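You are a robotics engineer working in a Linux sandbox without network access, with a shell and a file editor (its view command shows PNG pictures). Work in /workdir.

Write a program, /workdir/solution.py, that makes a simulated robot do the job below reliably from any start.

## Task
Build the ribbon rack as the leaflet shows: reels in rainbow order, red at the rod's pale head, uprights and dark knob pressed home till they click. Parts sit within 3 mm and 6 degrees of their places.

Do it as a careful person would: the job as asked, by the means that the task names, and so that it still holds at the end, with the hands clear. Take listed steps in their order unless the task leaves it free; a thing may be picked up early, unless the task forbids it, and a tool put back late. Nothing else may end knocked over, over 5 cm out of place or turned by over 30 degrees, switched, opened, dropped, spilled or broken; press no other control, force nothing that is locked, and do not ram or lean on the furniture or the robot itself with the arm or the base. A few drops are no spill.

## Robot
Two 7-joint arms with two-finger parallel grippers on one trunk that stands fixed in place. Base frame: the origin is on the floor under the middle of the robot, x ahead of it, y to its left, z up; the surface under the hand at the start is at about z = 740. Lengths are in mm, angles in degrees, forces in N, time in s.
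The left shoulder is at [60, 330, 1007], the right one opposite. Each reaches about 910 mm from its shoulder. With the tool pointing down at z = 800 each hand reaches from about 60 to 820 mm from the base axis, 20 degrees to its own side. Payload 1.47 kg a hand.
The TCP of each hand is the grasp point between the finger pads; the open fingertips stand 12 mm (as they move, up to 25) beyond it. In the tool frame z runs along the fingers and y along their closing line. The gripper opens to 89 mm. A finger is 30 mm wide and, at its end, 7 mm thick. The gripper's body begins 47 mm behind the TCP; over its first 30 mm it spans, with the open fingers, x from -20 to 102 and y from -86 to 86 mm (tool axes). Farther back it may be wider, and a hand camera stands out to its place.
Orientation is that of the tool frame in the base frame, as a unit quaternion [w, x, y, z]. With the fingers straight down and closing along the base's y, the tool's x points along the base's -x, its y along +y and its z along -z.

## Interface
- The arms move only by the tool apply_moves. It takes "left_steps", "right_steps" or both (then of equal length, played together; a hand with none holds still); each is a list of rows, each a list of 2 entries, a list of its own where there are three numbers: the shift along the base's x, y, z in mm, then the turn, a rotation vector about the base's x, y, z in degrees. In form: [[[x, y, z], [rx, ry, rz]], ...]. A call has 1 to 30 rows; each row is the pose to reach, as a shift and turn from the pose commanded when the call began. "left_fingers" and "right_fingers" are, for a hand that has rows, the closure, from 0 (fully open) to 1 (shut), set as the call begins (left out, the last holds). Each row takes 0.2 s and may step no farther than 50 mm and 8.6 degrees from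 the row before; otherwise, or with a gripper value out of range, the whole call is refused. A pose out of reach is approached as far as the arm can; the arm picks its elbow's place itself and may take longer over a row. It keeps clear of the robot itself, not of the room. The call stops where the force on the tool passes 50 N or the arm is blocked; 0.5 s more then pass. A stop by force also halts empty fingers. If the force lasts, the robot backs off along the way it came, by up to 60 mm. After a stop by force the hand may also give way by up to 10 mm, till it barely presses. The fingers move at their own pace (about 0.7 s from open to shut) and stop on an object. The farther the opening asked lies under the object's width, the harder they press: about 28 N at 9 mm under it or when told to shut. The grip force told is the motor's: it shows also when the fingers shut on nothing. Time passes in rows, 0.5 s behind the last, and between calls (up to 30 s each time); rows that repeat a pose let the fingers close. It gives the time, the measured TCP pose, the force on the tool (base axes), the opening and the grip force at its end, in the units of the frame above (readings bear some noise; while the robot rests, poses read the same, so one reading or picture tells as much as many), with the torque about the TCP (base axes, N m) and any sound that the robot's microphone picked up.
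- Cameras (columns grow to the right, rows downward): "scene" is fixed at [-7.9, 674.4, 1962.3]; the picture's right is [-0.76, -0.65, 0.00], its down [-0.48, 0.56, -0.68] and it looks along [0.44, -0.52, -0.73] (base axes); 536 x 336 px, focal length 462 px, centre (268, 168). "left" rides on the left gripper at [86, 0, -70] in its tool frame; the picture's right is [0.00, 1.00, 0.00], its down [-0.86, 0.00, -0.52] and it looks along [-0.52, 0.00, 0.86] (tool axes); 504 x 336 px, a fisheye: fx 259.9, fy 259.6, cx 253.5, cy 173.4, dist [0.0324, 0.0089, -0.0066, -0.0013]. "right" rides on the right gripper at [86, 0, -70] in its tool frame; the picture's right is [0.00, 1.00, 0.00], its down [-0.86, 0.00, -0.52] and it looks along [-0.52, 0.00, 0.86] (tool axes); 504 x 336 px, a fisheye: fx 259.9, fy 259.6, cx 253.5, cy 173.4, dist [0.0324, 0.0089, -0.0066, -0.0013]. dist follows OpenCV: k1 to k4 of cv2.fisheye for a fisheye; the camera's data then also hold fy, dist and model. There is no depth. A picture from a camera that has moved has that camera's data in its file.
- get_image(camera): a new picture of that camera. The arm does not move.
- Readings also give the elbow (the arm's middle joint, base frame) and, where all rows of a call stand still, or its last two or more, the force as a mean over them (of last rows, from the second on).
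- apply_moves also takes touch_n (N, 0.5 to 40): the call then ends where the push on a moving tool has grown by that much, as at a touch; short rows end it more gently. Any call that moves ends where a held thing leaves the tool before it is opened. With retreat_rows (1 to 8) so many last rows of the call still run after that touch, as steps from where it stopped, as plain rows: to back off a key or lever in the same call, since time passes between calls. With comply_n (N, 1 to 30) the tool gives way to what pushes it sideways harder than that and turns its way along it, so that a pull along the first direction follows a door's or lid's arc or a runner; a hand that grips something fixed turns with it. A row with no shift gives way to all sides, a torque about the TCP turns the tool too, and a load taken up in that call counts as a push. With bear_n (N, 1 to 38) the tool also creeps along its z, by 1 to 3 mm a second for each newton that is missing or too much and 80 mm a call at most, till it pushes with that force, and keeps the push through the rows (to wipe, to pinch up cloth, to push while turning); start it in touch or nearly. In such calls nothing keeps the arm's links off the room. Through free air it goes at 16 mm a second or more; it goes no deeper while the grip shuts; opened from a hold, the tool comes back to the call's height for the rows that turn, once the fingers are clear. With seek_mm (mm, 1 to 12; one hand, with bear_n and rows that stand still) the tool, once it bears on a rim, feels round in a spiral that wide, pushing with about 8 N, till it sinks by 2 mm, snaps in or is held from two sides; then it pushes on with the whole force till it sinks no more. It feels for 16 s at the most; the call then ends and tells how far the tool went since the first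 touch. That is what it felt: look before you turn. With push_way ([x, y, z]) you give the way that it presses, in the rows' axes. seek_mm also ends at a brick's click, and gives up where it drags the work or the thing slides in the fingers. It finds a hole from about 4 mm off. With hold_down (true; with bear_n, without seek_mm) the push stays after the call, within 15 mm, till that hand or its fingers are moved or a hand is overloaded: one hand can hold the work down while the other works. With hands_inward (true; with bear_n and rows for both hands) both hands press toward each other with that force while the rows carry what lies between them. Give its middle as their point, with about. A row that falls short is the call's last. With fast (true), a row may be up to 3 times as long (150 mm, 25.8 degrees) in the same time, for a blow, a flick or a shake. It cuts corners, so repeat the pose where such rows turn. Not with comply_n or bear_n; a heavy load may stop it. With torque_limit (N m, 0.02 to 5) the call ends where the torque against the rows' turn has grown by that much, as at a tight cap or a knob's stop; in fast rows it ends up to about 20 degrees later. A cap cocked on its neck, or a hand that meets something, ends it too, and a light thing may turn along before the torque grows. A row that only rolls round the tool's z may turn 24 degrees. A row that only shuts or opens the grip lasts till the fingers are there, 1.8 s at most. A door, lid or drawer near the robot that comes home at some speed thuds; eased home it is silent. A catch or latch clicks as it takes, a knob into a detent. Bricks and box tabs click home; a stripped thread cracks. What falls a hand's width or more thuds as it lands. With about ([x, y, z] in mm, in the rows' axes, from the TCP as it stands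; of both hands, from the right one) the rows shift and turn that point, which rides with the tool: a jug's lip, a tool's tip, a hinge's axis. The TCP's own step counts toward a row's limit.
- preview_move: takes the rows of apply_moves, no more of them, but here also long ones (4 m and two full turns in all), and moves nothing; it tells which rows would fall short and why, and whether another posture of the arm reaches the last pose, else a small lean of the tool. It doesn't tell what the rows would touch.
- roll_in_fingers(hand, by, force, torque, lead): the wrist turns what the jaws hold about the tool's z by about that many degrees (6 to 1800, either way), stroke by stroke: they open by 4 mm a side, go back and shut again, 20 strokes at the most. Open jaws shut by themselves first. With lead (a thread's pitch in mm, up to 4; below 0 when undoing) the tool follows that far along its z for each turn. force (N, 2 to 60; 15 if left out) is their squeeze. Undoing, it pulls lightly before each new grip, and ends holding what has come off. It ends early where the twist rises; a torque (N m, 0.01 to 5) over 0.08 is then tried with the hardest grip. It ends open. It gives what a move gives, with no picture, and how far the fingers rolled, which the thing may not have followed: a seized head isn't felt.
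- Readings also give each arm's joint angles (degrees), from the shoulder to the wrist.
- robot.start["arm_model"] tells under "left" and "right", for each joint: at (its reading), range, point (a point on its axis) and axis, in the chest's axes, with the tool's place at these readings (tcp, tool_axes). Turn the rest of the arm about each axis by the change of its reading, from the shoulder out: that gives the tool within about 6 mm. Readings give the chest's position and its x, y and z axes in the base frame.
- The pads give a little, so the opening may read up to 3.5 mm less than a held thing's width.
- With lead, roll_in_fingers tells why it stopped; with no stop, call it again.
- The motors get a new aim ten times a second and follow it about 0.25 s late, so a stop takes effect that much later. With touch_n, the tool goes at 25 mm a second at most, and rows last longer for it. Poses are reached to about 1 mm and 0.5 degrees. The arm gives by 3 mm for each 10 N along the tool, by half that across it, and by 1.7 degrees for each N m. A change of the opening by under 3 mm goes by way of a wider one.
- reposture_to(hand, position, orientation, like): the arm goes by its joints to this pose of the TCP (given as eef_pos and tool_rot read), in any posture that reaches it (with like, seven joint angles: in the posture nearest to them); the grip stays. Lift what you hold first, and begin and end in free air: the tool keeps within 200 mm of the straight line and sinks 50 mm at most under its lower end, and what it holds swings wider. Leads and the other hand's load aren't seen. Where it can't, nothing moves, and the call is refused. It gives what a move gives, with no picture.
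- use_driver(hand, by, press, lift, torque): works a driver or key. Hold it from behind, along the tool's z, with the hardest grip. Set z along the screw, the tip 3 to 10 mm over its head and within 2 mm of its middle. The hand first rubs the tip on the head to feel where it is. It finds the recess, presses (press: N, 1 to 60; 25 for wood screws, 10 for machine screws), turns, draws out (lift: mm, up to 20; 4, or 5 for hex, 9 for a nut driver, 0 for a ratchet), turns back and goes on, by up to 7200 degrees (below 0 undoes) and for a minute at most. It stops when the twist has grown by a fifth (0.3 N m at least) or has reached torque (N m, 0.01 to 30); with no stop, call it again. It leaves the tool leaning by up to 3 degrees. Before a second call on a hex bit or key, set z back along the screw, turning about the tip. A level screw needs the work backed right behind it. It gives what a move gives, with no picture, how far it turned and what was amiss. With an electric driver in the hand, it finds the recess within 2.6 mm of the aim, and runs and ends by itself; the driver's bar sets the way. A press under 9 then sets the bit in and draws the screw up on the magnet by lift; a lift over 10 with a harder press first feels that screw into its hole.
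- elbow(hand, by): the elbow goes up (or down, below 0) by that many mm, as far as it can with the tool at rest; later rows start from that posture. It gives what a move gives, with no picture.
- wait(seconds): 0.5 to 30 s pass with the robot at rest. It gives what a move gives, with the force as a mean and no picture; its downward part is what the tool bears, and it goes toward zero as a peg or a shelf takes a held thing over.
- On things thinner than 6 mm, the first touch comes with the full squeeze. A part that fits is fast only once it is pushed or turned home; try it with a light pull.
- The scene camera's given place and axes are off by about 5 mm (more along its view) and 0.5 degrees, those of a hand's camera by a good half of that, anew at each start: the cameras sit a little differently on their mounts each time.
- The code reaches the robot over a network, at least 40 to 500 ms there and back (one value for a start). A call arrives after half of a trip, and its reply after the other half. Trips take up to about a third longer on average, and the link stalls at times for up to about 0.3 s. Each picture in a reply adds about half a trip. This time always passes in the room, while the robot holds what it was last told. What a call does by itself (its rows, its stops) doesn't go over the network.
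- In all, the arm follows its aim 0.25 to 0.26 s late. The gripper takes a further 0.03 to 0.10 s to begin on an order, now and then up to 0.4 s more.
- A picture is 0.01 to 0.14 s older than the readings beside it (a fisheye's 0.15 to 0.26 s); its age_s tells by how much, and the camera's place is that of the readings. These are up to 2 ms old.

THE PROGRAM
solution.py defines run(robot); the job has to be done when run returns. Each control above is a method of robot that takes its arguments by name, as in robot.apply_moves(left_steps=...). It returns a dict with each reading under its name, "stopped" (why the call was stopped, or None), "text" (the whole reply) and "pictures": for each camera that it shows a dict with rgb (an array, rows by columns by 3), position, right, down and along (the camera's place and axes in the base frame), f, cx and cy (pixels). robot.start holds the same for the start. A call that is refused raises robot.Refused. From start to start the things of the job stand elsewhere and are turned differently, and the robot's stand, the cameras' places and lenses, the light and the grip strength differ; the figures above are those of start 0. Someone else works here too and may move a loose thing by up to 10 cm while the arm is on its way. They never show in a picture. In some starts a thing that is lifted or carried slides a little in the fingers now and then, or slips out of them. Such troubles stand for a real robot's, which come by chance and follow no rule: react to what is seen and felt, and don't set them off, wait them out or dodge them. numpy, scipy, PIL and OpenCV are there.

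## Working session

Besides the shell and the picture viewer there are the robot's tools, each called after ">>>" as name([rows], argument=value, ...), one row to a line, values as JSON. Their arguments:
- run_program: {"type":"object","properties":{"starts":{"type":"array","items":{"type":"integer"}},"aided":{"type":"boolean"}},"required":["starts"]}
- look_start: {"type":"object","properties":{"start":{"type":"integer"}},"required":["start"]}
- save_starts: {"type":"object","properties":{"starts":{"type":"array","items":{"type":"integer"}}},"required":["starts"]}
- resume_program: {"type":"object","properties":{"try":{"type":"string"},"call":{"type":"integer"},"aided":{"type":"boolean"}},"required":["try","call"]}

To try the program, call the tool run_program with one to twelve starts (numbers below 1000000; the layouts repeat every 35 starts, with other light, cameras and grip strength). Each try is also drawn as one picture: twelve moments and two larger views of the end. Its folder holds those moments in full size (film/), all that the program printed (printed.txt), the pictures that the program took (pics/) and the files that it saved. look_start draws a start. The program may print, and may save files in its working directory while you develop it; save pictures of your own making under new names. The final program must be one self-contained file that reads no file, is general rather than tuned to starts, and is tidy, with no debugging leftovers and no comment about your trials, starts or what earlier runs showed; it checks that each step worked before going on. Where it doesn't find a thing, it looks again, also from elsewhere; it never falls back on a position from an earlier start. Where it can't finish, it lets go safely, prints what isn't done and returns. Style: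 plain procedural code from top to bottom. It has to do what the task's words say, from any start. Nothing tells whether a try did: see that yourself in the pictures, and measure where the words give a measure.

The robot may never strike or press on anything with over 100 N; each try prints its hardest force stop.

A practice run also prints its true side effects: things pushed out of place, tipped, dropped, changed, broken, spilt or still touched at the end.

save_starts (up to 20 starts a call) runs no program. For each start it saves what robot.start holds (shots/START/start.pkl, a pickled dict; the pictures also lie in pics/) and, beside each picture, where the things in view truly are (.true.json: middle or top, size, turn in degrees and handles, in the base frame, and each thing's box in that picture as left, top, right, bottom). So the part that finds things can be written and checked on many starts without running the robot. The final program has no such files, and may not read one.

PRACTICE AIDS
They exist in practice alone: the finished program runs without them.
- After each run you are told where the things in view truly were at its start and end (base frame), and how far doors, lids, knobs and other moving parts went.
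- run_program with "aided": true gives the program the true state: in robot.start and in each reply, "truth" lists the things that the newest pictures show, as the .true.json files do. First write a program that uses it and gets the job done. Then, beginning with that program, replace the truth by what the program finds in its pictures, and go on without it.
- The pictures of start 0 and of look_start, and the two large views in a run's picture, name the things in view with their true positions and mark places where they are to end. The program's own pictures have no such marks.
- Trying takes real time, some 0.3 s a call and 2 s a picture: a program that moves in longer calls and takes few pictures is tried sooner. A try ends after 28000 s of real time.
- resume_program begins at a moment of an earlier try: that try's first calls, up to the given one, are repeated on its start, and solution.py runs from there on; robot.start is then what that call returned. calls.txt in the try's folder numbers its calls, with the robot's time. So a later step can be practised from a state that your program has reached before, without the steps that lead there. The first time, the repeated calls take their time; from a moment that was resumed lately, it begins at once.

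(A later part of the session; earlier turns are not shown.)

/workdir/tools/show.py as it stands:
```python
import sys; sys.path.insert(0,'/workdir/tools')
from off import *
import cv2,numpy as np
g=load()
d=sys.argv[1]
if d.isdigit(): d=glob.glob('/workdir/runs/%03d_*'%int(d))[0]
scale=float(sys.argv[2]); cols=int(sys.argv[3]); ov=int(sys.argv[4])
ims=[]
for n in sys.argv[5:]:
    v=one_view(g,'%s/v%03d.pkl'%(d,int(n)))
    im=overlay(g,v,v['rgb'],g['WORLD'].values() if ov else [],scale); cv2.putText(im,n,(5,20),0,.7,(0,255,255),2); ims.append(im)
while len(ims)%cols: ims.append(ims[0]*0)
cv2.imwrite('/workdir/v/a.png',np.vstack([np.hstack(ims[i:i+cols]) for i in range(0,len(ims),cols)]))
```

```bash
cd /workdir; cat src/c_arm.py
```

```text
# ---------------------------------------------------------------- the arms' postures

SEEDS = np.array([[swing, 15, -swing / 2, 110, roll, 55, spin]
                  for swing in (-35, 10, 45) for roll, spin in ((-70, -60), (-70, 90), (0, 0), (70, -90), (70, 60))], float)
BALL_RADII = np.array([75, 60, 62, 68, 72, 48, 48, 52, 55, 68, 42, 28.0])


def arm_pose(hand, joints):
    """The tool's place and axes, and the joints' points and axes, for rows of joint angles."""
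    model = ROBOT["model"][hand]
    R = np.tile(ROBOT["chest"][:3, :3], (len(joints), 1, 1))
    shift = np.tile(ROBOT["chest"][:3, 3], (len(joints), 1))
    points, axes = [], []
    for axis, point, angle in zip(unit(np.array(model["axis"])), model["point"], np.radians(joints - model["at"]).T):
        points.append(R @ point + shift)
        axes.append(R @ axis)
        cross = np.cross(np.eye(3), axis)
        R = R @ (np.eye(3) + np.multiply.outer(np.sin(angle), cross) + np.multiply.outer(1 - np.cos(angle), cross @ cross))
        shift = points[-1] - R @ point
    return R @ model["tcp"] + shift, R @ np.array(model["tool_axes"]).T, np.stack(points, 1), np.stack(axes, 1)


def solve_arm(hand, goals, joints, rounds=40):
    """Joint angles that reach the goals, from those given on; and by how much each misses."""
    low, high = np.array(ROBOT["model"][hand]["range"]).T
    for i in range(rounds):
        place, R, points, axes = arm_pose(hand, joints)
        miss = np.c_[(goals[:, :3, 3] - place) / 300, Rotation.from_matrix(goals[:, :3, :3] @ R.transpose(0, 2, 1)).as_rotvec()]
        rates = np.concatenate([np.cross(axes, place[:, None] - points) / 300, axes], 2)
        damping = np.eye(6) * (1e-2 if i < rounds // 2 else 2e-4)
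        step = (rates @ np.linalg.solve(rates.transpose(0, 2, 1) @ rates + damping, miss[..., None]))[..., 0]
        step *= np.minimum(1, 0.35 / (np.abs(step).max(1, keepdims=True) + 1e-9))
        joints = np.clip(joints + np.degrees(step), low + 5, high - 5)
    return joints, 300 * length(miss)


def arm_balls(hand, joints):
    """The middles of the balls that hold the arm from the elbow on, and then the gripper."""
    place, R, points, _ = arm_pose(hand, joints)
    elbow, wrist = points[:, 3], points[:, 5]
    on_tool = [(0, 0, -165), (0, 0, -205), (0, 0, -245), (0, 0, -275), (0, 0, -85), (0, 0, -10), (90, 0, -82)]
    return np.stack([elbow + share * (wrist - elbow) for share in (0, 0.3, 0.55, 0.8, 1)] + [place + R @ point for point in on_tool], 1)


def other_hand(hand):
    return HANDS[hand == "left"]


def obstacles(without=()):
    return [item for name, item in WORLD.items() if name not in without]


def arms_apart(hand, joints, others):
    """The least gap to the other arm in any of its postures (others), for rows of joint angles."""
    theirs = arm_balls(other_hand(hand), np.array(others))
    apart = length(arm_balls(hand, joints)[:, None, :, None] - theirs[:, None]) - BALL_RADII[:, None] - BALL_RADII
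    return apart.min((1, 2, 3))


def arm_room(hand, joints, without, others):
    """The least gap between the arm and the things, or the other arm, for rows of joint angles."""
    balls = arm_balls(hand, joints)[:, :9]
    room = distance(balls.reshape(-1, 3), obstacles(without), 140.0).reshape(-1, 9) - BALL_RADII[:9]
    return np.minimum(room.min(1), arms_apart(hand, joints, others))


def posture_cost(hand, joints, without, others):
    """Low for a high elbow, a bent arm, joints far from their ends and room all round."""
    low, high = np.array(ROBOT["model"][hand]["range"]).T
    spare = np.minimum(joints - low, high - joints)
    points = arm_pose(hand, joints)[2]
    shoulder, elbow, wrist = points[:, 0], points[:, 3], points[:, 5]
    swivel = np.degrees(np.arcsin(np.abs((unit(np.cross(Z, wrist - shoulder)) * unit(np.cross(
        unit(wrist - shoulder), np.cross(elbow - shoulder, unit(wrist - shoulder))))).sum(1)).clip(0, 1)))
    room = arm_room(hand, joints, without, others)
    return (swivel / 12 + (np.maximum(0, 30 - spare) ** 2).sum(1) / 60 + np.maximum(0, 62 - joints[:, 3]) ** 2 / 50
            + np.maximum(0, joints[:, 3] - 145) / 3 + np.maximum(0, 25 - joints[:, 5]) / 10
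            + np.maximum(0, shoulder[:, 2] + 80 - elbow[:, 2]) / 15 + np.abs(joints[:, [2, 4, 6]]).sum(1) / 150
            + np.maximum(0, 40 - room) ** 2 / 100 + 3000 * (room < 0))


def postures(hand, chains, without=(), near=None, alone=False):
    """For each chain of tool poses, the best joint angles along it and their cost; over 1000 where there are none.

    The way from the posture that it is to be near, or else from the present one, counts as a cost.
    The other arm counts as it stands and as it is about to stand; with alone, as if it were parked.
    """
    chains, other = np.array(chains), other_hand(hand)
    others = [ROBOT[other]["home"]] if alone else [joints_of(other), *ROBOT[other]["ahead"]]
    near = joints_of(hand) if near is None else near
    seeds = np.r_[SEEDS, near[None]]
    joints, found, costs = np.tile(seeds, (len(chains), 1)), [], np.zeros(len(chains) * len(seeds))
    for goals in chains.transpose(1, 0, 2, 3):
        joints, miss = solve_arm(hand, np.repeat(goals, len(seeds), 0), joints, 20 if found else 40)
        costs += 2000 * (miss > 1) + length(joints - (found[-1] if found else near)) / 40
        if (costs < 1000).any():
            costs[costs < 1000] += posture_cost(hand, joints[costs < 1000], without, others) / chains.shape[1]
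        found.append(joints)
    best = costs.reshape(len(chains), -1).argmin(1) + len(seeds) * np.arange(len(chains))
    return np.stack(found, 1)[best], costs[best]


def hand_room(tools, gap, without=()):
    """The least gaps of the fingers, and of the rest of the hand, to the things, for tool poses."""
    tools = np.array(tools)
    rooms = []
    for points in (skin(finger_solids(gap), 6), skin(hand_solids(gap), 13)):
        placed = np.einsum("nij,kj->nki", tools[:, :3, :3], points) + tools[:, None, :3, 3]
        rooms.append(distance(placed.reshape(-1, 3), obstacles(without), 30.0).reshape(len(tools), -1).min(1))
    return rooms


# ---------------------------------------------------------------- moving

def call(name, **arguments):
    reply = getattr(ROBOT["link"], name)(**arguments)
    sounds = [line for line in reply["text"].splitlines() if line.startswith("heard")]
    ROBOT["clicks"] += any("snap" in sound or "click" in sound for sound in sounds)
    if "left_eef_pos" in reply:
        ROBOT["readings"] = reply
        for hand in HANDS:
            if ROBOT[hand]["load"]:
                WORLD[ROBOT[hand]["load"]]["T"] = tool_of(hand) @ ROBOT[hand]["grip"]
    return reply


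def reading(hand, what):
    return np.array(ROBOT["readings"][hand + "_" + what], float)


def tool_of(hand):
    return pose(reading(hand, "eef_pos") + ROBOT[hand]["offset"], Rotation.from_quat(np.roll(reading(hand, "tool_rot"), -1)).as_matrix())


def place_of(hand):
    return tool_of(hand)[:3, 3]


def joints_of(hand):
    return reading(hand, "joint angles")


def gap_of(hand):
    return float(reading(hand, "finger_gap"))


def play(hand, rows, gap=None, **options):
    """Sends rows of shifts and turns, and maybe an opening of the fingers, to one hand; gives the reply."""
    options[hand + "_steps"] = np.array(rows).tolist()
    if gap is not None:
        options[hand + "_fingers"] = float(np.clip(1 - gap / OPEN, 0, 1))
    return call("apply_moves", **options)


def move(hand, shift=(0, 0, 0), rotation=(0, 0, 0), stride=30.0, rest=0, **options):
    """Shifts and turns the tool along a straight line; gives the reply."""
    shift, rotation = np.array(shift, float), np.array(rotation, float)
    count = int(np.clip(np.ceil(max(length(shift) / stride, length(rotation) / 6)), 1, 30 - rest))
    shares = [(i + 1) / count for i in range(count)] + [1] * rest
    reply = play(hand, [(shift * share, rotation * share) for share in shares], **options)
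    aim, share = ROBOT[hand]["aim"], 1.0
    if reply["stopped"] and length(shift) > 0:
        share = np.clip((place_of(hand) - aim[:3, 3]) @ shift / (shift @ shift), 0, 1)
    aim = pose(aim[:3, 3] + share * shift, twist(share * rotation) @ aim[:3, :3])
    lost = "bear_n" in options or "measured one" in reply["text"] or length(aim[:3, 3] - place_of(hand)) > 5
    ROBOT[hand]["aim"] = tool_of(hand) if lost else aim
    return reply


def move_to(hand, goal, **options):
    """Moves the tool to a pose; a turn that is within the arm's own error is left out."""
    aim = ROBOT[hand]["aim"]
    rotation = turn_between(aim, goal)
    return move(hand, goal[:3, 3] - aim[:3, 3], rotation * (length(rotation) > 0.3), **options)


def settle(hand, goal, tolerance, free=np.zeros(3)):
    """Corrects the tool's place by its readings; a miss along the free way does not count and is not forced."""
    for _ in range(6):
        miss = goal[:3, 3] - place_of(hand)
        across = miss - free * (miss @ free)
        if length(across) < tolerance:
            break
        move(hand, 0.7 * (across + free * np.clip(miss @ free, -2, 2)))


def set_fingers(hand, gap):
    move(hand, rest=3, gap=gap)
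    return gap_of(hand)


def path_room(hand, start, end, without):
    """The least gap round arm, hand and load while the joints turn evenly from start to end."""
    joints = np.linspace(start, end, 16)[1:-1]
    tools = [pose(place, R) for place, R in zip(*arm_pose(hand, joints)[:2])]
    rooms = [arm_room(hand, joints, without, [joints_of(other_hand(hand))]).min(), np.min(hand_room(tools, gap_of(hand), without))]
    load = ROBOT[hand]["load"]
    if load:
        points = carry(ROBOT[hand]["grip"], skin(WORLD[load]["solids"], 15))
        rooms.append(distance(np.concatenate([carry(T, points) for T in tools]), obstacles(without), 30.0).min())
    return min(rooms)


def swing(hand, goal, joints):
    """One move by the joints; tells whether the tool got there."""
    orientation = np.roll(Rotation.from_matrix(goal[:3, :3]).as_quat(), 1)
    try:
        reply = call("reposture_to", hand=hand, position=(goal[:3, 3] - ROBOT[hand]["offset"]).tolist(), orientation=orientation.tolist(), like=joints.tolist())
    except ROBOT["link"].Refused:
        note('refused', hand, dev_pose(goal), joints.round(), _sys.exc_info()[1])  #dev
        return False
    arrived = not reply["stopped"] and length(place_of(hand) - goal[:3, 3]) < 5
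    ROBOT[hand]["aim"] = goal if arrived else tool_of(hand)
    return arrived


def home_pose(hand):
    """A place for the hand high up on its own side, before the board."""
    side = 1 if hand == "left" else -1
    return shifted(pointing(0, 5), (380, 355 * side, 1050))


def travel(hand, goal, planned=None):
    """Takes the tool through free air to a pose, in the planned posture if that fits."""
    load = ROBOT[hand]["load"]
    without = [load] if load else []
    if planned is not None:
        (joints,), (miss,) = solve_arm(hand, goal[None], planned[None], 20)
    if planned is None or miss > 1:
        ((joints,),), (cost,) = postures(hand, [[goal]], without, alone=not ROBOT[other_hand(hand)]["load"])
        if cost > 1000:
            raise Trouble("the %s hand cannot reach where it has to go" % hand)
        make_way(hand, [joints])
    for _ in range(3):
        now = joints_of(hand)
        for _, route in routes_between(hand, now, goal, joints, without)[:3]:
            if all(swing(hand, stop, way) for stop, way in route):
                return
            if load and not holding(hand):
                raise Trouble("the %s left the fingers" % load)
            if length(joints_of(hand) - now) > 3:
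                break
        else:
            move(hand, Z * 40)
    raise Trouble("the %s hand did not get where it had to go" % hand)


def routes_between(hand, now, goal, joints, without):
    """The direct way and ways over higher stops: for each a cost, and its poses with their joint angles; the best first."""
    enough = 11 if ROBOT[hand]["load"] else 22
    middle = (now + joints) / 2
    place, R = (part[0] for part in arm_pose(hand, middle[None])[:2])
    stops = [pose(place + (-back, 0, up), R) for back, up in ((0, 25), (0, 60), (50, 60), (60, 120), (130, 170))]
    ways, misses = solve_arm(hand, np.array(stops + [home_pose(hand)]), np.array([middle] * 5 + [ROBOT[hand]["home"]]))
    routes = [[(goal, joints)]]
    routes += [[(stop, way), (goal, joints)] for stop, way, miss in zip(stops + [home_pose(hand)], ways, misses) if miss < 1]
    costs = []
    for rank, route in enumerate(routes):
        chain = [now] + [way for _, way in route]
        if costs and min(costs) <= rank:
            costs.append(rank + enough)
        else:
            costs.append(rank + max(0, *(enough - path_room(hand, a, b, without) for a, b in zip(chain, chain[1:]))))
    return [(costs[i], routes[i]) for i in np.argsort(costs)]


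def make_way(hand, joints):
    """Parks the other hand, if it is empty and near these postures of this one."""
    other = other_hand(hand)
    if not ROBOT[other]["load"] and arms_apart(hand, np.array(joints), [joints_of(other)]).min() < 20:
        park(other)


def rise(hand, height):
    """Lifts the tool straight up to that height above the board."""
    up = TABLE_Z + BOARD_THICK + height - place_of(hand)[2]
    if up > 3:
        move(hand, Z * up)


def park(hand):
    """Takes a hand out of the way."""
    ROBOT[hand]["ahead"] = []
    if length(place_of(hand) - home_pose(hand)[:3, 3]) > 20:
        rise(hand, 150)
        travel(hand, home_pose(hand), ROBOT[hand]["home"])


def holding(hand):
    return abs(gap_of(hand) - ROBOT[hand]["width"]) < 5


def look(*hands):
    """Pictures from the cameras of these hands, once the arms have come to rest."""
    call("wait", seconds=0.5)
    views = []
    for hand in hands:
        picture = call("get_image", camera=hand)["pictures"][hand]
        other = other_hand(hand)
        shapes = [{"T": tool_of(hand), "solids": finger_solids(gap_of(hand)) + hand_solids(gap_of(hand))[:3]},
                  {"T": tool_of(other), "solids": finger_solids(gap_of(other)) + hand_solids(gap_of(other))
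                   + [block((-45, 45), (-45, 45), (-320, -150))]}]
        views.append(make_view(hand, picture, shapes))
    return views


def looking_at(place, far, azimuth, tilt, above):
    """The tool pose that has the place so many degrees above the middle of the picture."""
    T = pointing(azimuth, tilt)
    sight = twist(Y * (above - 31.3)) @ Z
    return shifted(T, place - T[:3, :3] @ (np.array([86, 0, -70]) + far * sight))


def aim_camera(hand, place, far, azimuths, tilts, above=0):
    """Turns the camera on a place, from the best of these directions; tells whether the arm reaches one."""
    goals = [looking_at(place, far + more, azimuth, tilt, above) for more in (0, 40) for azimuth in azimuths for tilt in tilts]
    there = any(length(goal[:3, 3] - place_of(hand)) < 15 and length(turn_between(goal, tool_of(hand))) < 5 for goal in goals)
    other = other_hand(hand)
    if there and arms_apart(hand, joints_of(hand)[None], [joints_of(other), *ROBOT[other]["ahead"]])[0] > 15:
        return True
    joints, costs = postures(hand, [[goal] for goal in goals])
    costs += 0.5 * np.arange(len(goals)) + 2 * np.maximum(0, 28 - np.minimum(*hand_room(goals, gap_of(hand))))
    best = (1000, None)
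    for i in np.argsort(costs):
        if costs[i] + 3 < best[0]:
            way_cost = routes_between(hand, joints_of(hand), goals[i], joints[i, 0], [])[0][0]
            best = min(best, (costs[i] + way_cost + 1000 * (way_cost > 24), i), key=lambda option: option[0])
    if best[0] >= 1000:
        return False
    try:
        travel(hand, goals[best[1]], joints[best[1], 0])
    except Trouble:
        return False
    return True


def connect(robot):
    WORLD.clear()
    WORLD["trunk"] = thing("trunk", pose(Z * TABLE_Z))
    start = robot.start
    ROBOT.update(link=robot, readings=start, model=start["arm_model"], clicks=0,
                 chest=pose(start["chest position"], np.array(start["chest axes"]).T))
    for hand in HANDS:
        ROBOT[hand] = {"mount": pose(), "offset": np.zeros(3), "load": None, "grip": None, "width": OPEN, "ahead": [], "home": SEEDS[7]}
        ROBOT[hand]["aim"] = tool_of(hand)
    for hand in HANDS:
        ROBOT[hand]["home"] = postures(hand, [[home_pose(hand)]], near=SEEDS[7])[0][0, 0]
```

```bash
cd /workdir; cat src/e_grasp.py
```

```text
# ---------------------------------------------------------------- taking and carrying parts

def grips_of(kind):
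    """The ways to hold a part in its place on the rack: tool pose in the part's frame, width, cost.

    The later ones of each kind are for a part that lies in an unusual way. Three kinds are no parts: "row" takes
    two reels where they meet; "head" puts the shut fingertips against the rod's head, and "top" on top of a point.
    """
    def tool(azimuth, tilt, camera_under, place):
        return shifted(pointing(azimuth, tilt, camera_under), place)

    either = (False, True)
    if kind == "base":
        return [(tool(azimuth, tilt, False, (x, 0, 47 + tilt / 8)), 44, tilt / 15 + abs(x) / 8)
                for azimuth in (0, 180) for tilt in (0, 15, 30) for x in (0, -25, 25)]
    if kind == "upright":
        return ([(tool(azimuth, tilt, under, (0, 0, 11 + tilt / 10)), 12, tilt / 15 + 2 * (not under))
                 for azimuth in (90, -90) for tilt in (0, 12, 24) for under in either]
                + [(tool(90 * side, 45, under, (0, -10.5 * side, 10.5)), 12, 25) for side in (-1, 1) for under in either]
                + [(tool(90 + 90 * side, tilt, True, (22.6 * side, 0, z)), 42, 40 + z)
                   for side in (-1, 1) for tilt in (38, 44) for z in (-4, 8)])
    if kind == "reel":
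        return ([(turn(X, lean) @ tool(0, 40, True, (-15.5 - shallow, 0, 8)), 56, abs(lean) / 5 + shallow)
                 for lean in (0, -7, 7, -14, 14) for shallow in (0, 4)]
                + [(tool(0, 0, under, (-5, 0, 14)), 56, 15) for under in either])
    if kind == "knob":
        return ([(turn(X, lean) @ tool(0, 40, True, (-21, 0, 11)), 30, abs(lean) / 10) for lean in (0, -15, 15, -30, 30)]
                + [(tool(0, 0, under, (-8, 0, 17)), 30, 15) for under in either])
    if kind == "row":
        return [(turn(X, lean) @ tool(0, 0, under, (0, 0, 16)), 56, abs(lean) / 5) for lean in (0, -12, 12) for under in either]
    if kind == "top":
        return [(pointing(azimuth, tilt) @ pose((15 * (tilt > 0), 0, -finger_reach(0))), 0, tilt / 5)
                for azimuth in range(0, 360, 30) for tilt in (0, 20, 40)]
    if kind == "head":
        return [(turn(X, lean) @ pointing(180, tilt) @ pose((-15, 0, -finger_reach(0))), 0, abs(lean) / 10 + abs(tilt - 30) / 10)
                for lean in (0, -15, 15, -30, 30) for tilt in (45, 30, 15)]
    return [(turn(X, lean) @ tool(180, tilt, False, (-46, 0, z)), 10, abs(lean) / 10 + abs(tilt - 30) / 10 + z - 13)
            for lean in (0, -15, 15) for tilt in (45, 30, 15) for z in (13, 19)]


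def symmetries_of(kind):
    flips = [pose(), turn(Z, 180)] if kind in ("base", "upright", "reel") else [pose()]
    return [flip @ turn(X, roll) for flip in flips for roll in range(0, 360, 360 if kind in ("base", "upright") else 10)]


def way_out(tool):
    """Up, as nearly as the fingers can go without moving sideways."""
    return unit(Z - tool[:3, 1] * tool[2, 1])


def room_cost(tools, gaps, without):
    """The cost of a tight fit of the hand at these poses; over 1000 where it would hit something other than cloth."""
    soft = [name for name, item in WORLD.items() if item["kind"] == "heap"]
    cost = np.zeros(len(tools))
    for gap in gaps:
        fingers, hand = hand_room(tools, gap, without + soft)
        loose = hand_room(tools, gap, without + soft + ["board", "table", *STANDS])[0]
        cloth = sum(np.maximum(0, 12 - room) for room in hand_room(tools, gap, set(WORLD) - set(soft)))
        cost = np.maximum(cost, 1000 * (np.minimum(fingers, hand - 2) < 0.8) + np.maximum(0, 12 - hand) ** 2 / 8
                          + np.maximum(0, 7 - loose) ** 2 / 3 + np.maximum(0, 2.4 - fingers) * 4 + cloth / 2)
    return cost


def goal_costs(hand, grips, goals, without):
    """For each grip, the joint angles that hold the part at the goals, and the cost of that."""
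    chains = [[goal @ grip for goal in goals] for grip, _, _ in grips]
    joints, costs = postures(hand, chains, without, SEEDS[7], alone=True)
    all_but_base = without + [name for name in WORLD if name != "base"]
    for i, (chain, (_, width, cost)) in enumerate(zip(chains, grips)):
        grazes = hand_room(chain, width, all_but_base)[0].min() < 1.2
        costs[i] += cost + room_cost(chain, [width + 8], without).max() + 1000 * grazes
    return joints, costs


def plan_grasp(name, lies, grips, goals, hands):
    """The best way, if any, to take the part where it lies and bring it to the goals; hands gives each hand's handicap."""
    best = {"cost": 1000}
    for hand, handicap in hands.items():
        if handicap + 5 > best["cost"]:
            continue
        ends, end_costs = goal_costs(hand, grips, goals, [name])
        for k in np.argsort(end_costs):
            if end_costs[k] + handicap + 5 > best["cost"]:
                break
            grip, width, _ = grips[k]
            tools = [lies @ symmetry @ grip for symmetry in symmetries_of(WORLD[name]["kind"])]
            tools = [tool for tool in tools if tool[2, 2] < -0.3]
            if not tools:
                continue
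            costs = np.maximum(room_cost(tools, [width, width + 16], [name]),
                               room_cost([shifted(tool, 25 * way_out(tool)) for tool in tools], [width + 16], [name]))
            chains = [[shifted(tool, 60 * way_out(tool)), tool] for tool, cost in zip(tools, costs) if cost < 1000]
            if chains:
                joints, reach_costs = postures(hand, chains, [name], ends[k, 0], alone=True)
                reach_costs += 3 * (arms_apart(hand, joints[:, 0], [joints_of(other_hand(hand))]) < 20)
                costs = costs[costs < 1000] + reach_costs + end_costs[k] + handicap
                i = costs.argmin()
                if costs[i] < best["cost"]:
                    best = {"cost": costs[i], "hand": hand, "grip": grip, "width": width,
                            "tool": chains[i][1], "joints": joints[i], "ends": ends[k]}
    note('plan', name, '%.1f' % best["cost"], best.get("hand"), best.get("width"))  #dev
    return best if best["cost"] < 1000 else None


def pick_up(name, plan):
    """Carries out a plan for a grasp; gives the hand that holds the part."""
    hand, grip, width, tool = (plan[key] for key in ("hand", "grip", "width", "tool"))
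    WORLD[name]["T"] = tool @ inverse(grip)
    make_way(hand, [*np.linspace(joints_of(hand), plan["joints"][0], 5)[1:],
                    *np.linspace(plan["joints"][1], plan["ends"][0], 5), *plan["ends"]])
    travel(hand, shifted(tool, 60 * way_out(tool)), plan["joints"][0])
    set_fingers(hand, width + 16)
    slack = (5, 5, 5, 0.3, 0.3, 2 if name in ("rod", "base") else 0.3)
    if not measure(look(hand), name, slack, least=0.38 if name == "knob" else 0.5):
        raise Trouble("the %s is not where it was" % name)
    tool = WORLD[name]["T"] @ grip
    move_to(hand, shifted(tool, 30 * way_out(tool)))
    move_to(hand, shifted(tool, 1.5 * way_out(tool)), touch_n=6)
    if length(place_of(hand) - tool[:3, 3]) > 6:
        raise Trouble("the fingers met something on the way to the %s" % name)
    settle(hand, tool, 1.3)
    if abs(set_fingers(hand, max(0, width - 14)) - width + 1) > 3.5:
        raise Trouble("the fingers missed the %s" % name)
    held = inverse(tool_of(hand)) @ WORLD[name]["T"]
    held[1, 3] = inverse(grip)[1, 3]    # the fingers bring the part to their middle
    ROBOT[hand].update(load=name, grip=held, width=gap_of(hand), origin=(WORLD[name]["T"], WORLD[name].pop("on", None)))
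    note('closed', dev_force(hand), tool_of(hand)[:3, 3] - tool[:3, 3])  #dev
    move(hand, 85 * way_out(tool), stride=15)
    check_hold(hand)
    ROBOT[hand]["ahead"] = list(plan["ends"])
    return hand


def free_places(name, stances, near):
    """Poses on the board where the thing has room, the best first, each with a cost for crowding and for distance."""
    board, points, found = WORLD["board"]["T"], skin(WORLD[name]["solids"], 15), []
    others = obstacles([name, "board", "table"])
    for stance in stances:
        for x in range(-200, 201, 20):
            for y in range(-100, 121, 20):
                T = board @ pose((x, y, 0)) @ stance
                placed = carry(T, points)
                room = distance(placed, others, 40.0).min()
                if room > 12 and (np.abs(carry(inverse(board), placed)[:, :2]) < (355, 165)).all():
                    found.append(((40 - room) ** 2 / 40 + length(T[:2, 3] - near) / 25, T))
    return sorted(found, key=lambda site: site[0])


def rests_of(kind):
    """The poses in which a part can be laid down, to be held along y at the origin; each with its width there."""
    flat = turn(Y, 90)
    if kind == "reel":
        return [(pose((0, 0, 12.5)) @ flat, 56)]
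    if kind == "knob":
        return [(pose((0, 0, 9)) @ flat, 30), (pose((0, 0, 15)) @ turn(Z, 180), 30)]
    if kind == "upright":
        return [(pose((-15, 0, 6)) @ inverse(flat), 42), (pose((-15, 0, 21)) @ turn(Z, 90) @ turn(X, -90), 12)]
    return [(pose((-46, 0, 14.9)) @ turn(Z, 180) @ turn(Y, -3.1), 10)]


def lay_anew(name, goals, hands):
    """Moves a part that lies awkwardly to a place from which a hand can bring it to the goals; tells whether it did."""
    kind = WORLD[name]["kind"]
    for azimuth in (180, -90) if kind == "rod" else (-90, 0, 180):
        for rest, width in rests_of(kind):
            reach, grips = finger_reach(width), []
            for side, tilt in ((0, 0), (0, 22), (0, 45), (180, 22), (180, 45)):
                sin, cos = np.sin(np.radians(tilt)), np.cos(np.radians(tilt))
                for back, lift in ((0, 0), (17, 0), (0, 4)):
                    place = ((11 - reach - back) * sin, 0, reach * cos + 15 * sin + 2.5 + lift)
                    grips += [(inverse(rest) @ turn(Z, side) @ shifted(pointing(0, tilt, under), place), width, tilt / 10 + back / 5 + lift)
                              for under in (False, True)]
            sites = [site for _, site in free_places(name, [turn(Z, azimuth) @ rest], (530, 80))[:24:6]]
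            site = next((site for site in sites if plan_grasp(name, site, grips_of(kind), goals, hands)), None)
            plan = site is not None and plan_grasp(name, WORLD[name]["T"], grips, [site], {"left": 0, "right": 0})
            if plan:
                put_down(pick_up(name, plan), site)
                return True
    return False


def drag_clear(name):
    """Shut fingertips, pressed on top of a part, draw it away from its neighbours."""
    points = carry(WORLD[name]["T"], skin(WORLD[name]["solids"], 5))
    top = points[points[:, 2] > points[:, 2].max() - 3].mean(0)
    others, inward = obstacles([name, "board", "table"]), unit(np.r_[(560, 50) - top[:2], 0])

    def gain(shift):
        rooms = [distance(points + share * shift, others, 40.0).min() for share in (0.2, 0.5, 1)]
        return sum(rooms) + shift @ inward / 5 - 10 * max(0, 20 - distance(top[None] + shift + 20 * Z, others)[0])

    shift = max((twist(Z * angle) @ X * far for angle in range(0, 360, 15) for far in (25, 50)), key=gain)
    hand, tips = reach_over("top", [pose(top), pose(top + shift), pose(top + 70 * Z)], HANDS, [name])
    note('drag', name, top, shift, hand)  #dev
    set_fingers(hand, 0)
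    move_to(hand, pose(top + 8 * Z) @ tips, touch_n=4)
    move(hand, rest=6, bear_n=5, push_way=[0, 0, -1])
    move(hand, shift, stride=5, bear_n=5, push_way=[0, 0, -1])
    move(hand, Z * 70)


def take(name, goals, hands):
    """Picks a part up so that it can be brought to the goals, unless it is held already; gives the hand."""
    for hand in HANDS:
        if ROBOT[hand]["load"] == name:
            return hand
    if WORLD[name].get("lost"):
        raise Trouble("the %s is not where it was" % name)
    plan = plan_grasp(name, WORLD[name]["T"], grips_of(WORLD[name]["kind"]), goals, hands)
    if plan:
        return pick_up(name, plan)
    if name != "base" and not lay_anew(name, goals, hands):
        drag_clear(name)
    raise Trouble("no hand could take the %s where it lay" % name)


def bring(hand, goal):
    """Carries the load to the goal, in the posture that was planned for the work there."""
    make_way(hand, ROBOT[hand]["ahead"])
    travel(hand, tool_for(hand, goal), ROBOT[hand]["ahead"][0])
    check_hold(hand)


def reach_over(kind, goals, hands, without):
    """Brings an empty hand above the first goal, ready to work at all of them; gives the hand and its grip."""
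    options = [(cost, hand, grip, joints) for hand in hands
               for (grip, _, _), joints, cost in zip(grips_of(kind), *goal_costs(hand, grips_of(kind), goals, without))]
    cost, hand, grip, joints = min(options, key=lambda option: option[0])
    if cost > 1000:
        raise Trouble("no hand has room for the work")
    make_way(hand, joints)
    travel(hand, shifted(goals[0] @ grip, Z * 70), joints[0])
    ROBOT[hand]["ahead"] = list(joints)
    return hand, grip


def check_hold(hand):
    if not holding(hand):
        raise Trouble("the %s left the fingers" % ROBOT[hand]["load"])


def tool_for(hand, goal):
    """The tool pose that brings the load to the goal."""
    return goal @ inverse(ROBOT[hand]["grip"])


def measure_load(hand, views):
    """Measures how the part lies in the fingers; it may have slid or turned there."""
    check_hold(hand)
    name, tool = ROBOT[hand]["load"], tool_of(hand)
    known = WORLD[name]["T"]
    ways = [-way_out(tool), tool[:3, 2], unit(tool[:3, 2] - tool[:3, 0]), unit(tool[:3, 2] + tool[:3, 0])]
    starts = [known] + [shifted(known, way * far) for way in ways for far in (7, 14, 21)]
    starts += [tool @ turn(Y, sign * angle) @ inverse(tool) @ known for angle in (4, 8, 16, 25, 35, 45) for sign in (1, -1)]
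    slack = (8, 2, 8, 1, 5, 1) if name == "rod" else PINCHED
    T, score = best_fit(views, name, starts, slack, (8, 5, 3, 2, 1.5, 1.5), 0.64, tool)
    if score < 0.5:
        raise Trouble("the %s cannot be made out in the fingers" % name)
    WORLD[name]["T"], ROBOT[hand]["grip"] = T, inverse(tool) @ T


def press(hand, way, force, far=0.0, **options):
    """Presses the load on along the way, across a gap of about that far."""
    move(hand, rest=min(29, 3 + int(far / 2.8)), bear_n=force, push_way=way.tolist(), **options)
    note('press', force, dev_rel(ROBOT[hand]["load"]), dev_force(hand))  #dev
    check_hold(hand)


def release(hand, on, wider):
    """Opens the fingers by that much; the part now sits on the named thing, or on the table."""
    name = ROBOT[hand]["load"]
    ROBOT[hand].update(load=None, ahead=[])
    if on:
        WORLD[name]["on"] = on
    set_fingers(hand, ROBOT[hand]["width"] + wider)


def put_down(hand, goal, on=None):
    """Sets the load down at the goal, by feel, and lifts the hand off it."""
    travel(hand, tool_for(hand, shifted(goal, Z * 60)))
    move_to(hand, tool_for(hand, shifted(goal, Z * 35)), touch_n=6)
    settle(hand, tool_for(hand, shifted(goal, Z * 35)), 0.8, Z)
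    press(hand, -Z, 8, 45)
    release(hand, on, 16)
    move(hand, 70 * way_out(tool_of(hand)))
```

```bash
cd /workdir; export OMP_NUM_THREADS=1 OPENBLAS_NUM_THREADS=1; python3 tools/show.py runs/035_start145 1.6 2 1 297 298 303 313; ls runs/035_start145 runs/035_start145/film | grep -v pkl
```

```text
runs/035_start145:
calls.txt
film
film.png
log.txt
pics
printed.txt
solution.py

runs/035_start145/film:
00_0s.png
01_27s.png
02_90s.png
03_117s.png
04_166s.png
05_208s.png
06_291s.png
07_363s.png
08_502s.png
09_642s.png
10_870s.png
11_974s.png
```

View /workdir/v/a.png

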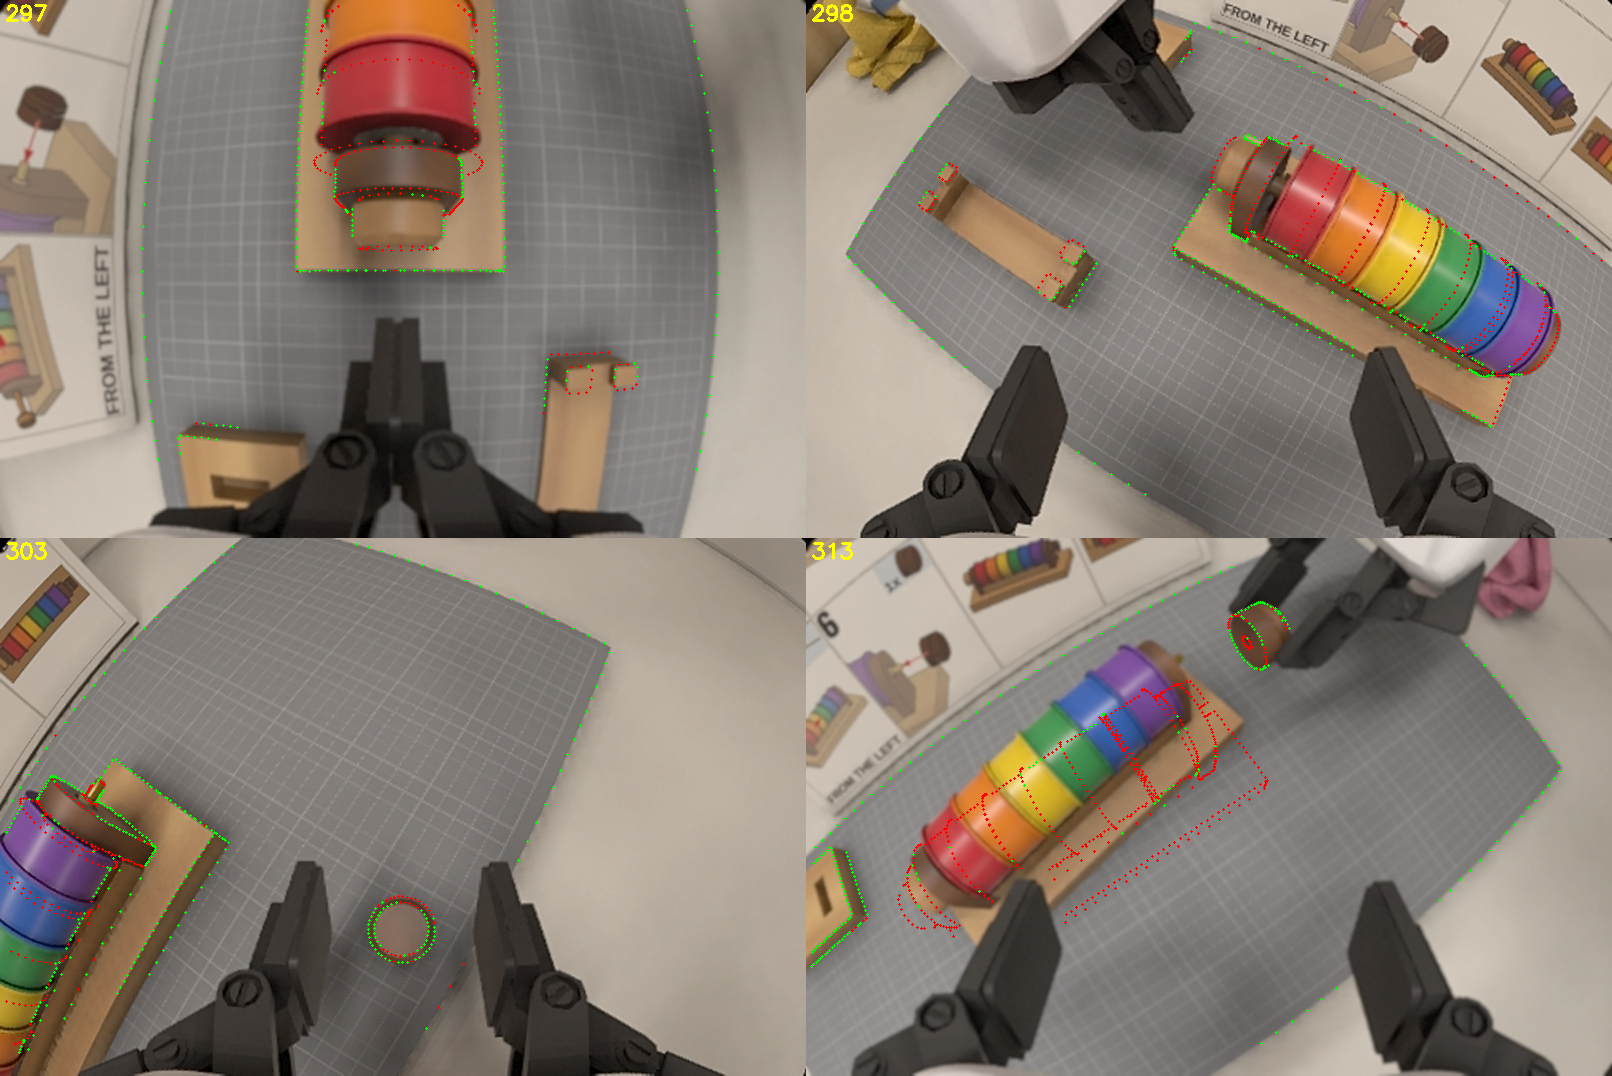

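```bash
cd /workdir; cat > solution.py <<'EOF'
def run(robot):
    for k in ("clock","right_eef_pos","right_tool_rot","right_joint angles","left_eef_pos","left_joint angles"): print(k, robot.start.get(k))
    print(robot.start["text"][-300:])
EOF
```

```text
(no output)
```

>>> resume_program(try="035_start145", call=308)

```text
start 145: the program ran to its end; ended at 504 s after 0 calls; force stops 0; side effects: rr knob is still touched; picture: runs/036_start145/film.png
truly, at the start (base frame, mm): ribbon rack base middle [659.0, 28.0, 769.0], turned 5.0 degrees; ribbon rod middle [552.0, 311.0, 774.0], turned 0.0 degrees; red ribbon reel middle [636.0, -246.0, 761.0], turned -90.0 degrees; orange ribbon reel middle [471.0, 64.0, 761.0], turned 101.0 degrees; yellow ribbon reel middle [723.0, -100.0, 761.0], turned -90.0 degrees; green ribbon reel middle [456.0, -157.0, 760.0], turned 149.0 degrees; blue ribbon reel middle [741.0, -172.0, 761.0], turned 8.0 degrees; purple ribbon reel middle [644.0, -93.0, 761.0], turned -66.0 degrees; walnut upright middle [723.0, 378.0, 790.0], turned -90.0 degrees; walnut upright middle [723.0, 322.0, 790.0], turned -90.0 degrees; walnut end knob middle [497.0, -26.0, 758.0], turned 26.0 degrees; grey project board middle [623.0, 100.0, 744.0], turned -90.0 degrees; rod cradle middle [553.0, 320.0, 762.0], turned -90.0 degrees; pink baby t-shirt middle [677.0, -397.0, 773.0]; upright holder middle [723.0, 350.0, 758.0], turned -90.0 degrees
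truly, at the end (base frame, mm): ribbon rack base middle [644.0, 98.0, 769.0], turned -90.0 degrees; ribbon rod middle [644.0, 99.0, 808.0], turned 0.0 degrees; red ribbon reel middle [644.0, 157.0, 808.0], turned -180.0 degrees; orange ribbon reel middle [644.0, 132.0, 808.0], turned 0.0 degrees; yellow ribbon reel middle [644.0, 107.0, 808.0], turned -180.0 degrees; green ribbon reel middle [644.0, 81.0, 808.0], turned -180.0 degrees; blue ribbon reel middle [644.0, 56.0, 808.0], turned 0.0 degrees; purple ribbon reel middle [645.0, 31.0, 808.0], turned 180.0 degrees; walnut upright middle [644.0, 183.0, 792.0], turned -90.0 degrees; walnut upright middle [644.0, 13.0, 792.0], turned -90.0 degrees; walnut end knob middle [497.0, -27.0, 843.0], turned 26.0 degrees; rod cradle middle [553.0, 320.0, 762.0], turned -90.0 degrees; upright holder middle [723.0, 350.0, 758.0], turned -90.0 degrees; grey project board middle [623.0, 100.0, 744.0], turned -90.0 degrees; ribbon rack leaflet middle [896.0, 95.0, 873.0], turned -89.0 degrees; yellow baby t-shirt middle [676.0, 604.0, 772.0]
clock 504.2
right_eef_pos [490.9, -17.6, 864.8]
right_tool_rot [0.212, 0.785, -0.454, 0.366]
right_joint angles [56.5, 33.7, -3.4, 95.9, -43.7, 79.4, 133.4]
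left_eef_pos [643.3, 249.5, 891.4]
left_joint angles [-1.7, 27.9, -0.8, 95.4, 34.8, 62.9, -110.2]
r_gap: 30.0
right_grip_force: 23.0
right_joint angles: [56.5, 33.7, -3.4, 95.9, -43.7, 79.4, 133.4]
right_elbow: [174.1, -162.0, 1221.5]
right joints allow a turn about the tool's z of: [40.0, -320.0]
chest position: [0.1, -0.1, 1007.2]
chest axes: [[1.0, 0.0, 0.0], [0.0, 1.0, 0.0], [0.0, 0.0, 1.0]]
```

>>> resume_program(try="035_start145", call=309)

```text
start 145: the program ran to its end; ended at 507 s after 0 calls; force stops 0; side effects: rr knob is still touched; picture: runs/037_start145/film.png
truly, at the start (base frame, mm): ribbon rack base middle [659.0, 28.0, 769.0], turned 5.0 degrees; ribbon rod middle [552.0, 311.0, 774.0], turned 0.0 degrees; red ribbon reel middle [636.0, -246.0, 761.0], turned -90.0 degrees; orange ribbon reel middle [471.0, 64.0, 761.0], turned 101.0 degrees; yellow ribbon reel middle [723.0, -100.0, 761.0], turned -90.0 degrees; green ribbon reel middle [456.0, -157.0, 760.0], turned 149.0 degrees; blue ribbon reel middle [741.0, -172.0, 761.0], turned 8.0 degrees; purple ribbon reel middle [644.0, -93.0, 761.0], turned -66.0 degrees; walnut upright middle [723.0, 378.0, 790.0], turned -90.0 degrees; walnut upright middle [723.0, 322.0, 790.0], turned -90.0 degrees; walnut end knob middle [497.0, -26.0, 758.0], turned 26.0 degrees; grey project board middle [623.0, 100.0, 744.0], turned -90.0 degrees; rod cradle middle [553.0, 320.0, 762.0], turned -90.0 degrees; pink baby t-shirt middle [677.0, -397.0, 773.0]; upright holder middle [723.0, 350.0, 758.0], turned -90.0 degrees
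truly, at the end (base frame, mm): ribbon rack base middle [644.0, 98.0, 769.0], turned -90.0 degrees; ribbon rod middle [644.0, 99.0, 808.0], turned 0.0 degrees; red ribbon reel middle [644.0, 157.0, 808.0], turned -180.0 degrees; orange ribbon reel middle [644.0, 132.0, 808.0], turned 0.0 degrees; yellow ribbon reel middle [644.0, 107.0, 808.0], turned -180.0 degrees; green ribbon reel middle [644.0, 81.0, 808.0], turned -180.0 degrees; blue ribbon reel middle [644.0, 56.0, 808.0], turned 0.0 degrees; purple ribbon reel middle [645.0, 31.0, 808.0], turned 180.0 degrees; walnut upright middle [644.0, 183.0, 792.0], turned -90.0 degrees; walnut upright middle [644.0, 13.0, 792.0], turned -90.0 degrees; walnut end knob middle [644.0, -34.0, 852.0], turned 0.0 degrees; rod cradle middle [553.0, 320.0, 762.0], turned -90.0 degrees; upright holder middle [723.0, 350.0, 758.0], turned -90.0 degrees; grey project board middle [623.0, 100.0, 744.0], turned -90.0 degrees; ribbon rack leaflet middle [896.0, 95.0, 873.0], turned -89.0 degrees; pink baby t-shirt middle [677.0, -397.0, 773.0]
clock 506.9
right_eef_pos [644.0, -55.9, 863.8]
right_tool_rot [-0.24, 0.666, -0.665, -0.239]
right_joint angles [14.1, 34.9, 0.8, 93.0, 50.0, 52.8, 72.9]
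left_eef_pos [643.4, 249.4, 891.4]
left_joint angles [-1.7, 27.9, -0.8, 95.4, 34.7, 62.9, -110.2]
, -0.3, 0.2]
right_ft_torque: [0.0, 0.01, -0.01]
right_finger_gap: 30.0
right_grip_force: 23.0
right_joint angles: [14.1, 34.9, 0.8, 93.0, 50.0, 52.8, 72.9]
right_elbow: [262.1, -280.0, 1216.5]
chest position: [0.1, -0.1, 1007.2]
chest axes: [[1.0, -0.0001, 0.0], [0.0001, 1.0, 0.0], [0.0, 0.0, 1.0]]
```

>>> resume_program(try="035_start145", call=311)

```text
start 145: the program ran to its end; ended at 512 s after 0 calls; force stops 0; side effects: rr knob is still touched; picture: runs/038_start145/film.png
truly, at the start (base frame, mm): ribbon rack base middle [659.0, 28.0, 769.0], turned 5.0 degrees; ribbon rod middle [552.0, 311.0, 774.0], turned 0.0 degrees; red ribbon reel middle [636.0, -246.0, 761.0], turned -90.0 degrees; orange ribbon reel middle [471.0, 64.0, 761.0], turned 101.0 degrees; yellow ribbon reel middle [723.0, -100.0, 761.0], turned -90.0 degrees; green ribbon reel middle [456.0, -157.0, 760.0], turned 149.0 degrees; blue ribbon reel middle [741.0, -172.0, 761.0], turned 8.0 degrees; purple ribbon reel middle [644.0, -93.0, 761.0], turned -66.0 degrees; walnut upright middle [723.0, 378.0, 790.0], turned -90.0 degrees; walnut upright middle [723.0, 322.0, 790.0], turned -90.0 degrees; walnut end knob middle [497.0, -26.0, 758.0], turned 26.0 degrees; grey project board middle [623.0, 100.0, 744.0], turned -90.0 degrees; rod cradle middle [553.0, 320.0, 762.0], turned -90.0 degrees; pink baby t-shirt middle [677.0, -397.0, 773.0]; upright holder middle [723.0, 350.0, 758.0], turned -90.0 degrees
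truly, at the end (base frame, mm): ribbon rack base middle [644.0, 98.0, 769.0], turned -90.0 degrees; ribbon rod middle [644.0, 99.0, 808.0], turned 0.0 degrees; red ribbon reel middle [644.0, 157.0, 808.0], turned -180.0 degrees; orange ribbon reel middle [644.0, 132.0, 808.0], turned 0.0 degrees; yellow ribbon reel middle [644.0, 107.0, 808.0], turned -180.0 degrees; green ribbon reel middle [644.0, 81.0, 808.0], turned -180.0 degrees; blue ribbon reel middle [644.0, 56.0, 808.0], turned 0.0 degrees; purple ribbon reel middle [645.0, 31.0, 808.0], turned 180.0 degrees; walnut upright middle [644.0, 183.0, 792.0], turned -90.0 degrees; walnut upright middle [644.0, 13.0, 792.0], turned -90.0 degrees; walnut end knob middle [644.0, -34.0, 852.0], turned 0.0 degrees; grey project board middle [623.0, 100.0, 744.0], turned -90.0 degrees; ribbon rack leaflet middle [896.0, 95.0, 873.0], turned -89.0 degrees; rod cradle middle [553.0, 320.0, 762.0], turned -90.0 degrees; pink baby t-shirt middle [677.0, -397.0, 773.0]; upright holder middle [723.0, 350.0, 758.0], turned -90.0 degrees
clock 511.5
right_eef_pos [643.7, -56.1, 863.2]
right_tool_rot [-0.24, 0.666, -0.665, -0.239]
right_joint angles [14.1, 34.9, 0.8, 93.1, 50.0, 52.7, 72.9]
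left_eef_pos [543.1, 67.7, 906.7]
left_joint angles [33.2, 8.8, 2.8, 125.4, 118.0, -1.3, -117.7]
e: [-0.3, -1.0, -0.4]
right_ft_torque: [0.0, 0.0, 0.01]
right_finger_gap: 29.9
right_grip_force: 22.8
right_joint angles: [14.1, 34.9, 0.8, 93.1, 50.0, 52.7, 72.9]
right_elbow: [264.6, -279.9, 1215.0]
chest position: [0.1, -0.1, 1007.2]
chest axes: [[1.0, 0.0, 0.0], [0.0, 1.0, 0.0], [0.0, 0.0, 1.0]]
```

>>> resume_program(try="035_start145", call=314)

```text
start 145: the program ran to its end; ended at 513 s after 0 calls; force stops 0; side effects: rr knob is still touched; picture: runs/039_start145/film.png
truly, at the start (base frame, mm): ribbon rack base middle [659.0, 28.0, 769.0], turned 5.0 degrees; ribbon rod middle [552.0, 311.0, 774.0], turned 0.0 degrees; red ribbon reel middle [636.0, -246.0, 761.0], turned -90.0 degrees; orange ribbon reel middle [471.0, 64.0, 761.0], turned 101.0 degrees; yellow ribbon reel middle [723.0, -100.0, 761.0], turned -90.0 degrees; green ribbon reel middle [456.0, -157.0, 760.0], turned 149.0 degrees; blue ribbon reel middle [741.0, -172.0, 761.0], turned 8.0 degrees; purple ribbon reel middle [644.0, -93.0, 761.0], turned -66.0 degrees; walnut upright middle [723.0, 378.0, 790.0], turned -90.0 degrees; walnut upright middle [723.0, 322.0, 790.0], turned -90.0 degrees; walnut end knob middle [497.0, -26.0, 758.0], turned 26.0 degrees; grey project board middle [623.0, 100.0, 744.0], turned -90.0 degrees; rod cradle middle [553.0, 320.0, 762.0], turned -90.0 degrees; pink baby t-shirt middle [677.0, -397.0, 773.0]; upright holder middle [723.0, 350.0, 758.0], turned -90.0 degrees
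truly, at the end (base frame, mm): ribbon rack base middle [644.0, 98.0, 769.0], turned -90.0 degrees; ribbon rod middle [644.0, 99.0, 808.0], turned 0.0 degrees; red ribbon reel middle [644.0, 157.0, 808.0], turned -180.0 degrees; orange ribbon reel middle [644.0, 132.0, 808.0], turned 0.0 degrees; yellow ribbon reel middle [644.0, 107.0, 808.0], turned -180.0 degrees; green ribbon reel middle [644.0, 81.0, 808.0], turned -180.0 degrees; blue ribbon reel middle [644.0, 56.0, 808.0], turned 0.0 degrees; purple ribbon reel middle [645.0, 31.0, 808.0], turned 180.0 degrees; walnut upright middle [644.0, 183.0, 792.0], turned -90.0 degrees; walnut upright middle [644.0, 13.0, 792.0], turned -90.0 degrees; walnut end knob middle [644.0, -34.0, 852.0], turned 0.0 degrees; grey project board middle [623.0, 100.0, 744.0], turned -90.0 degrees; ribbon rack leaflet middle [896.0, 95.0, 873.0], turned -89.0 degrees; rod cradle middle [553.0, 320.0, 762.0], turned -90.0 degrees; pink baby t-shirt middle [677.0, -397.0, 773.0]; upright holder middle [723.0, 350.0, 758.0], turned -90.0 degrees
clock 512.8
right_eef_pos [644.0, -56.1, 863.4]
right_tool_rot [-0.24, 0.666, -0.665, -0.239]
right_joint angles [14.1, 34.9, 0.8, 93.0, 50.0, 52.7, 72.9]
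left_eef_pos [543.0, 67.8, 906.1]
left_joint angles [33.1, 8.8, 2.9, 125.4, 117.8, -1.3, -117.5]
taken
```

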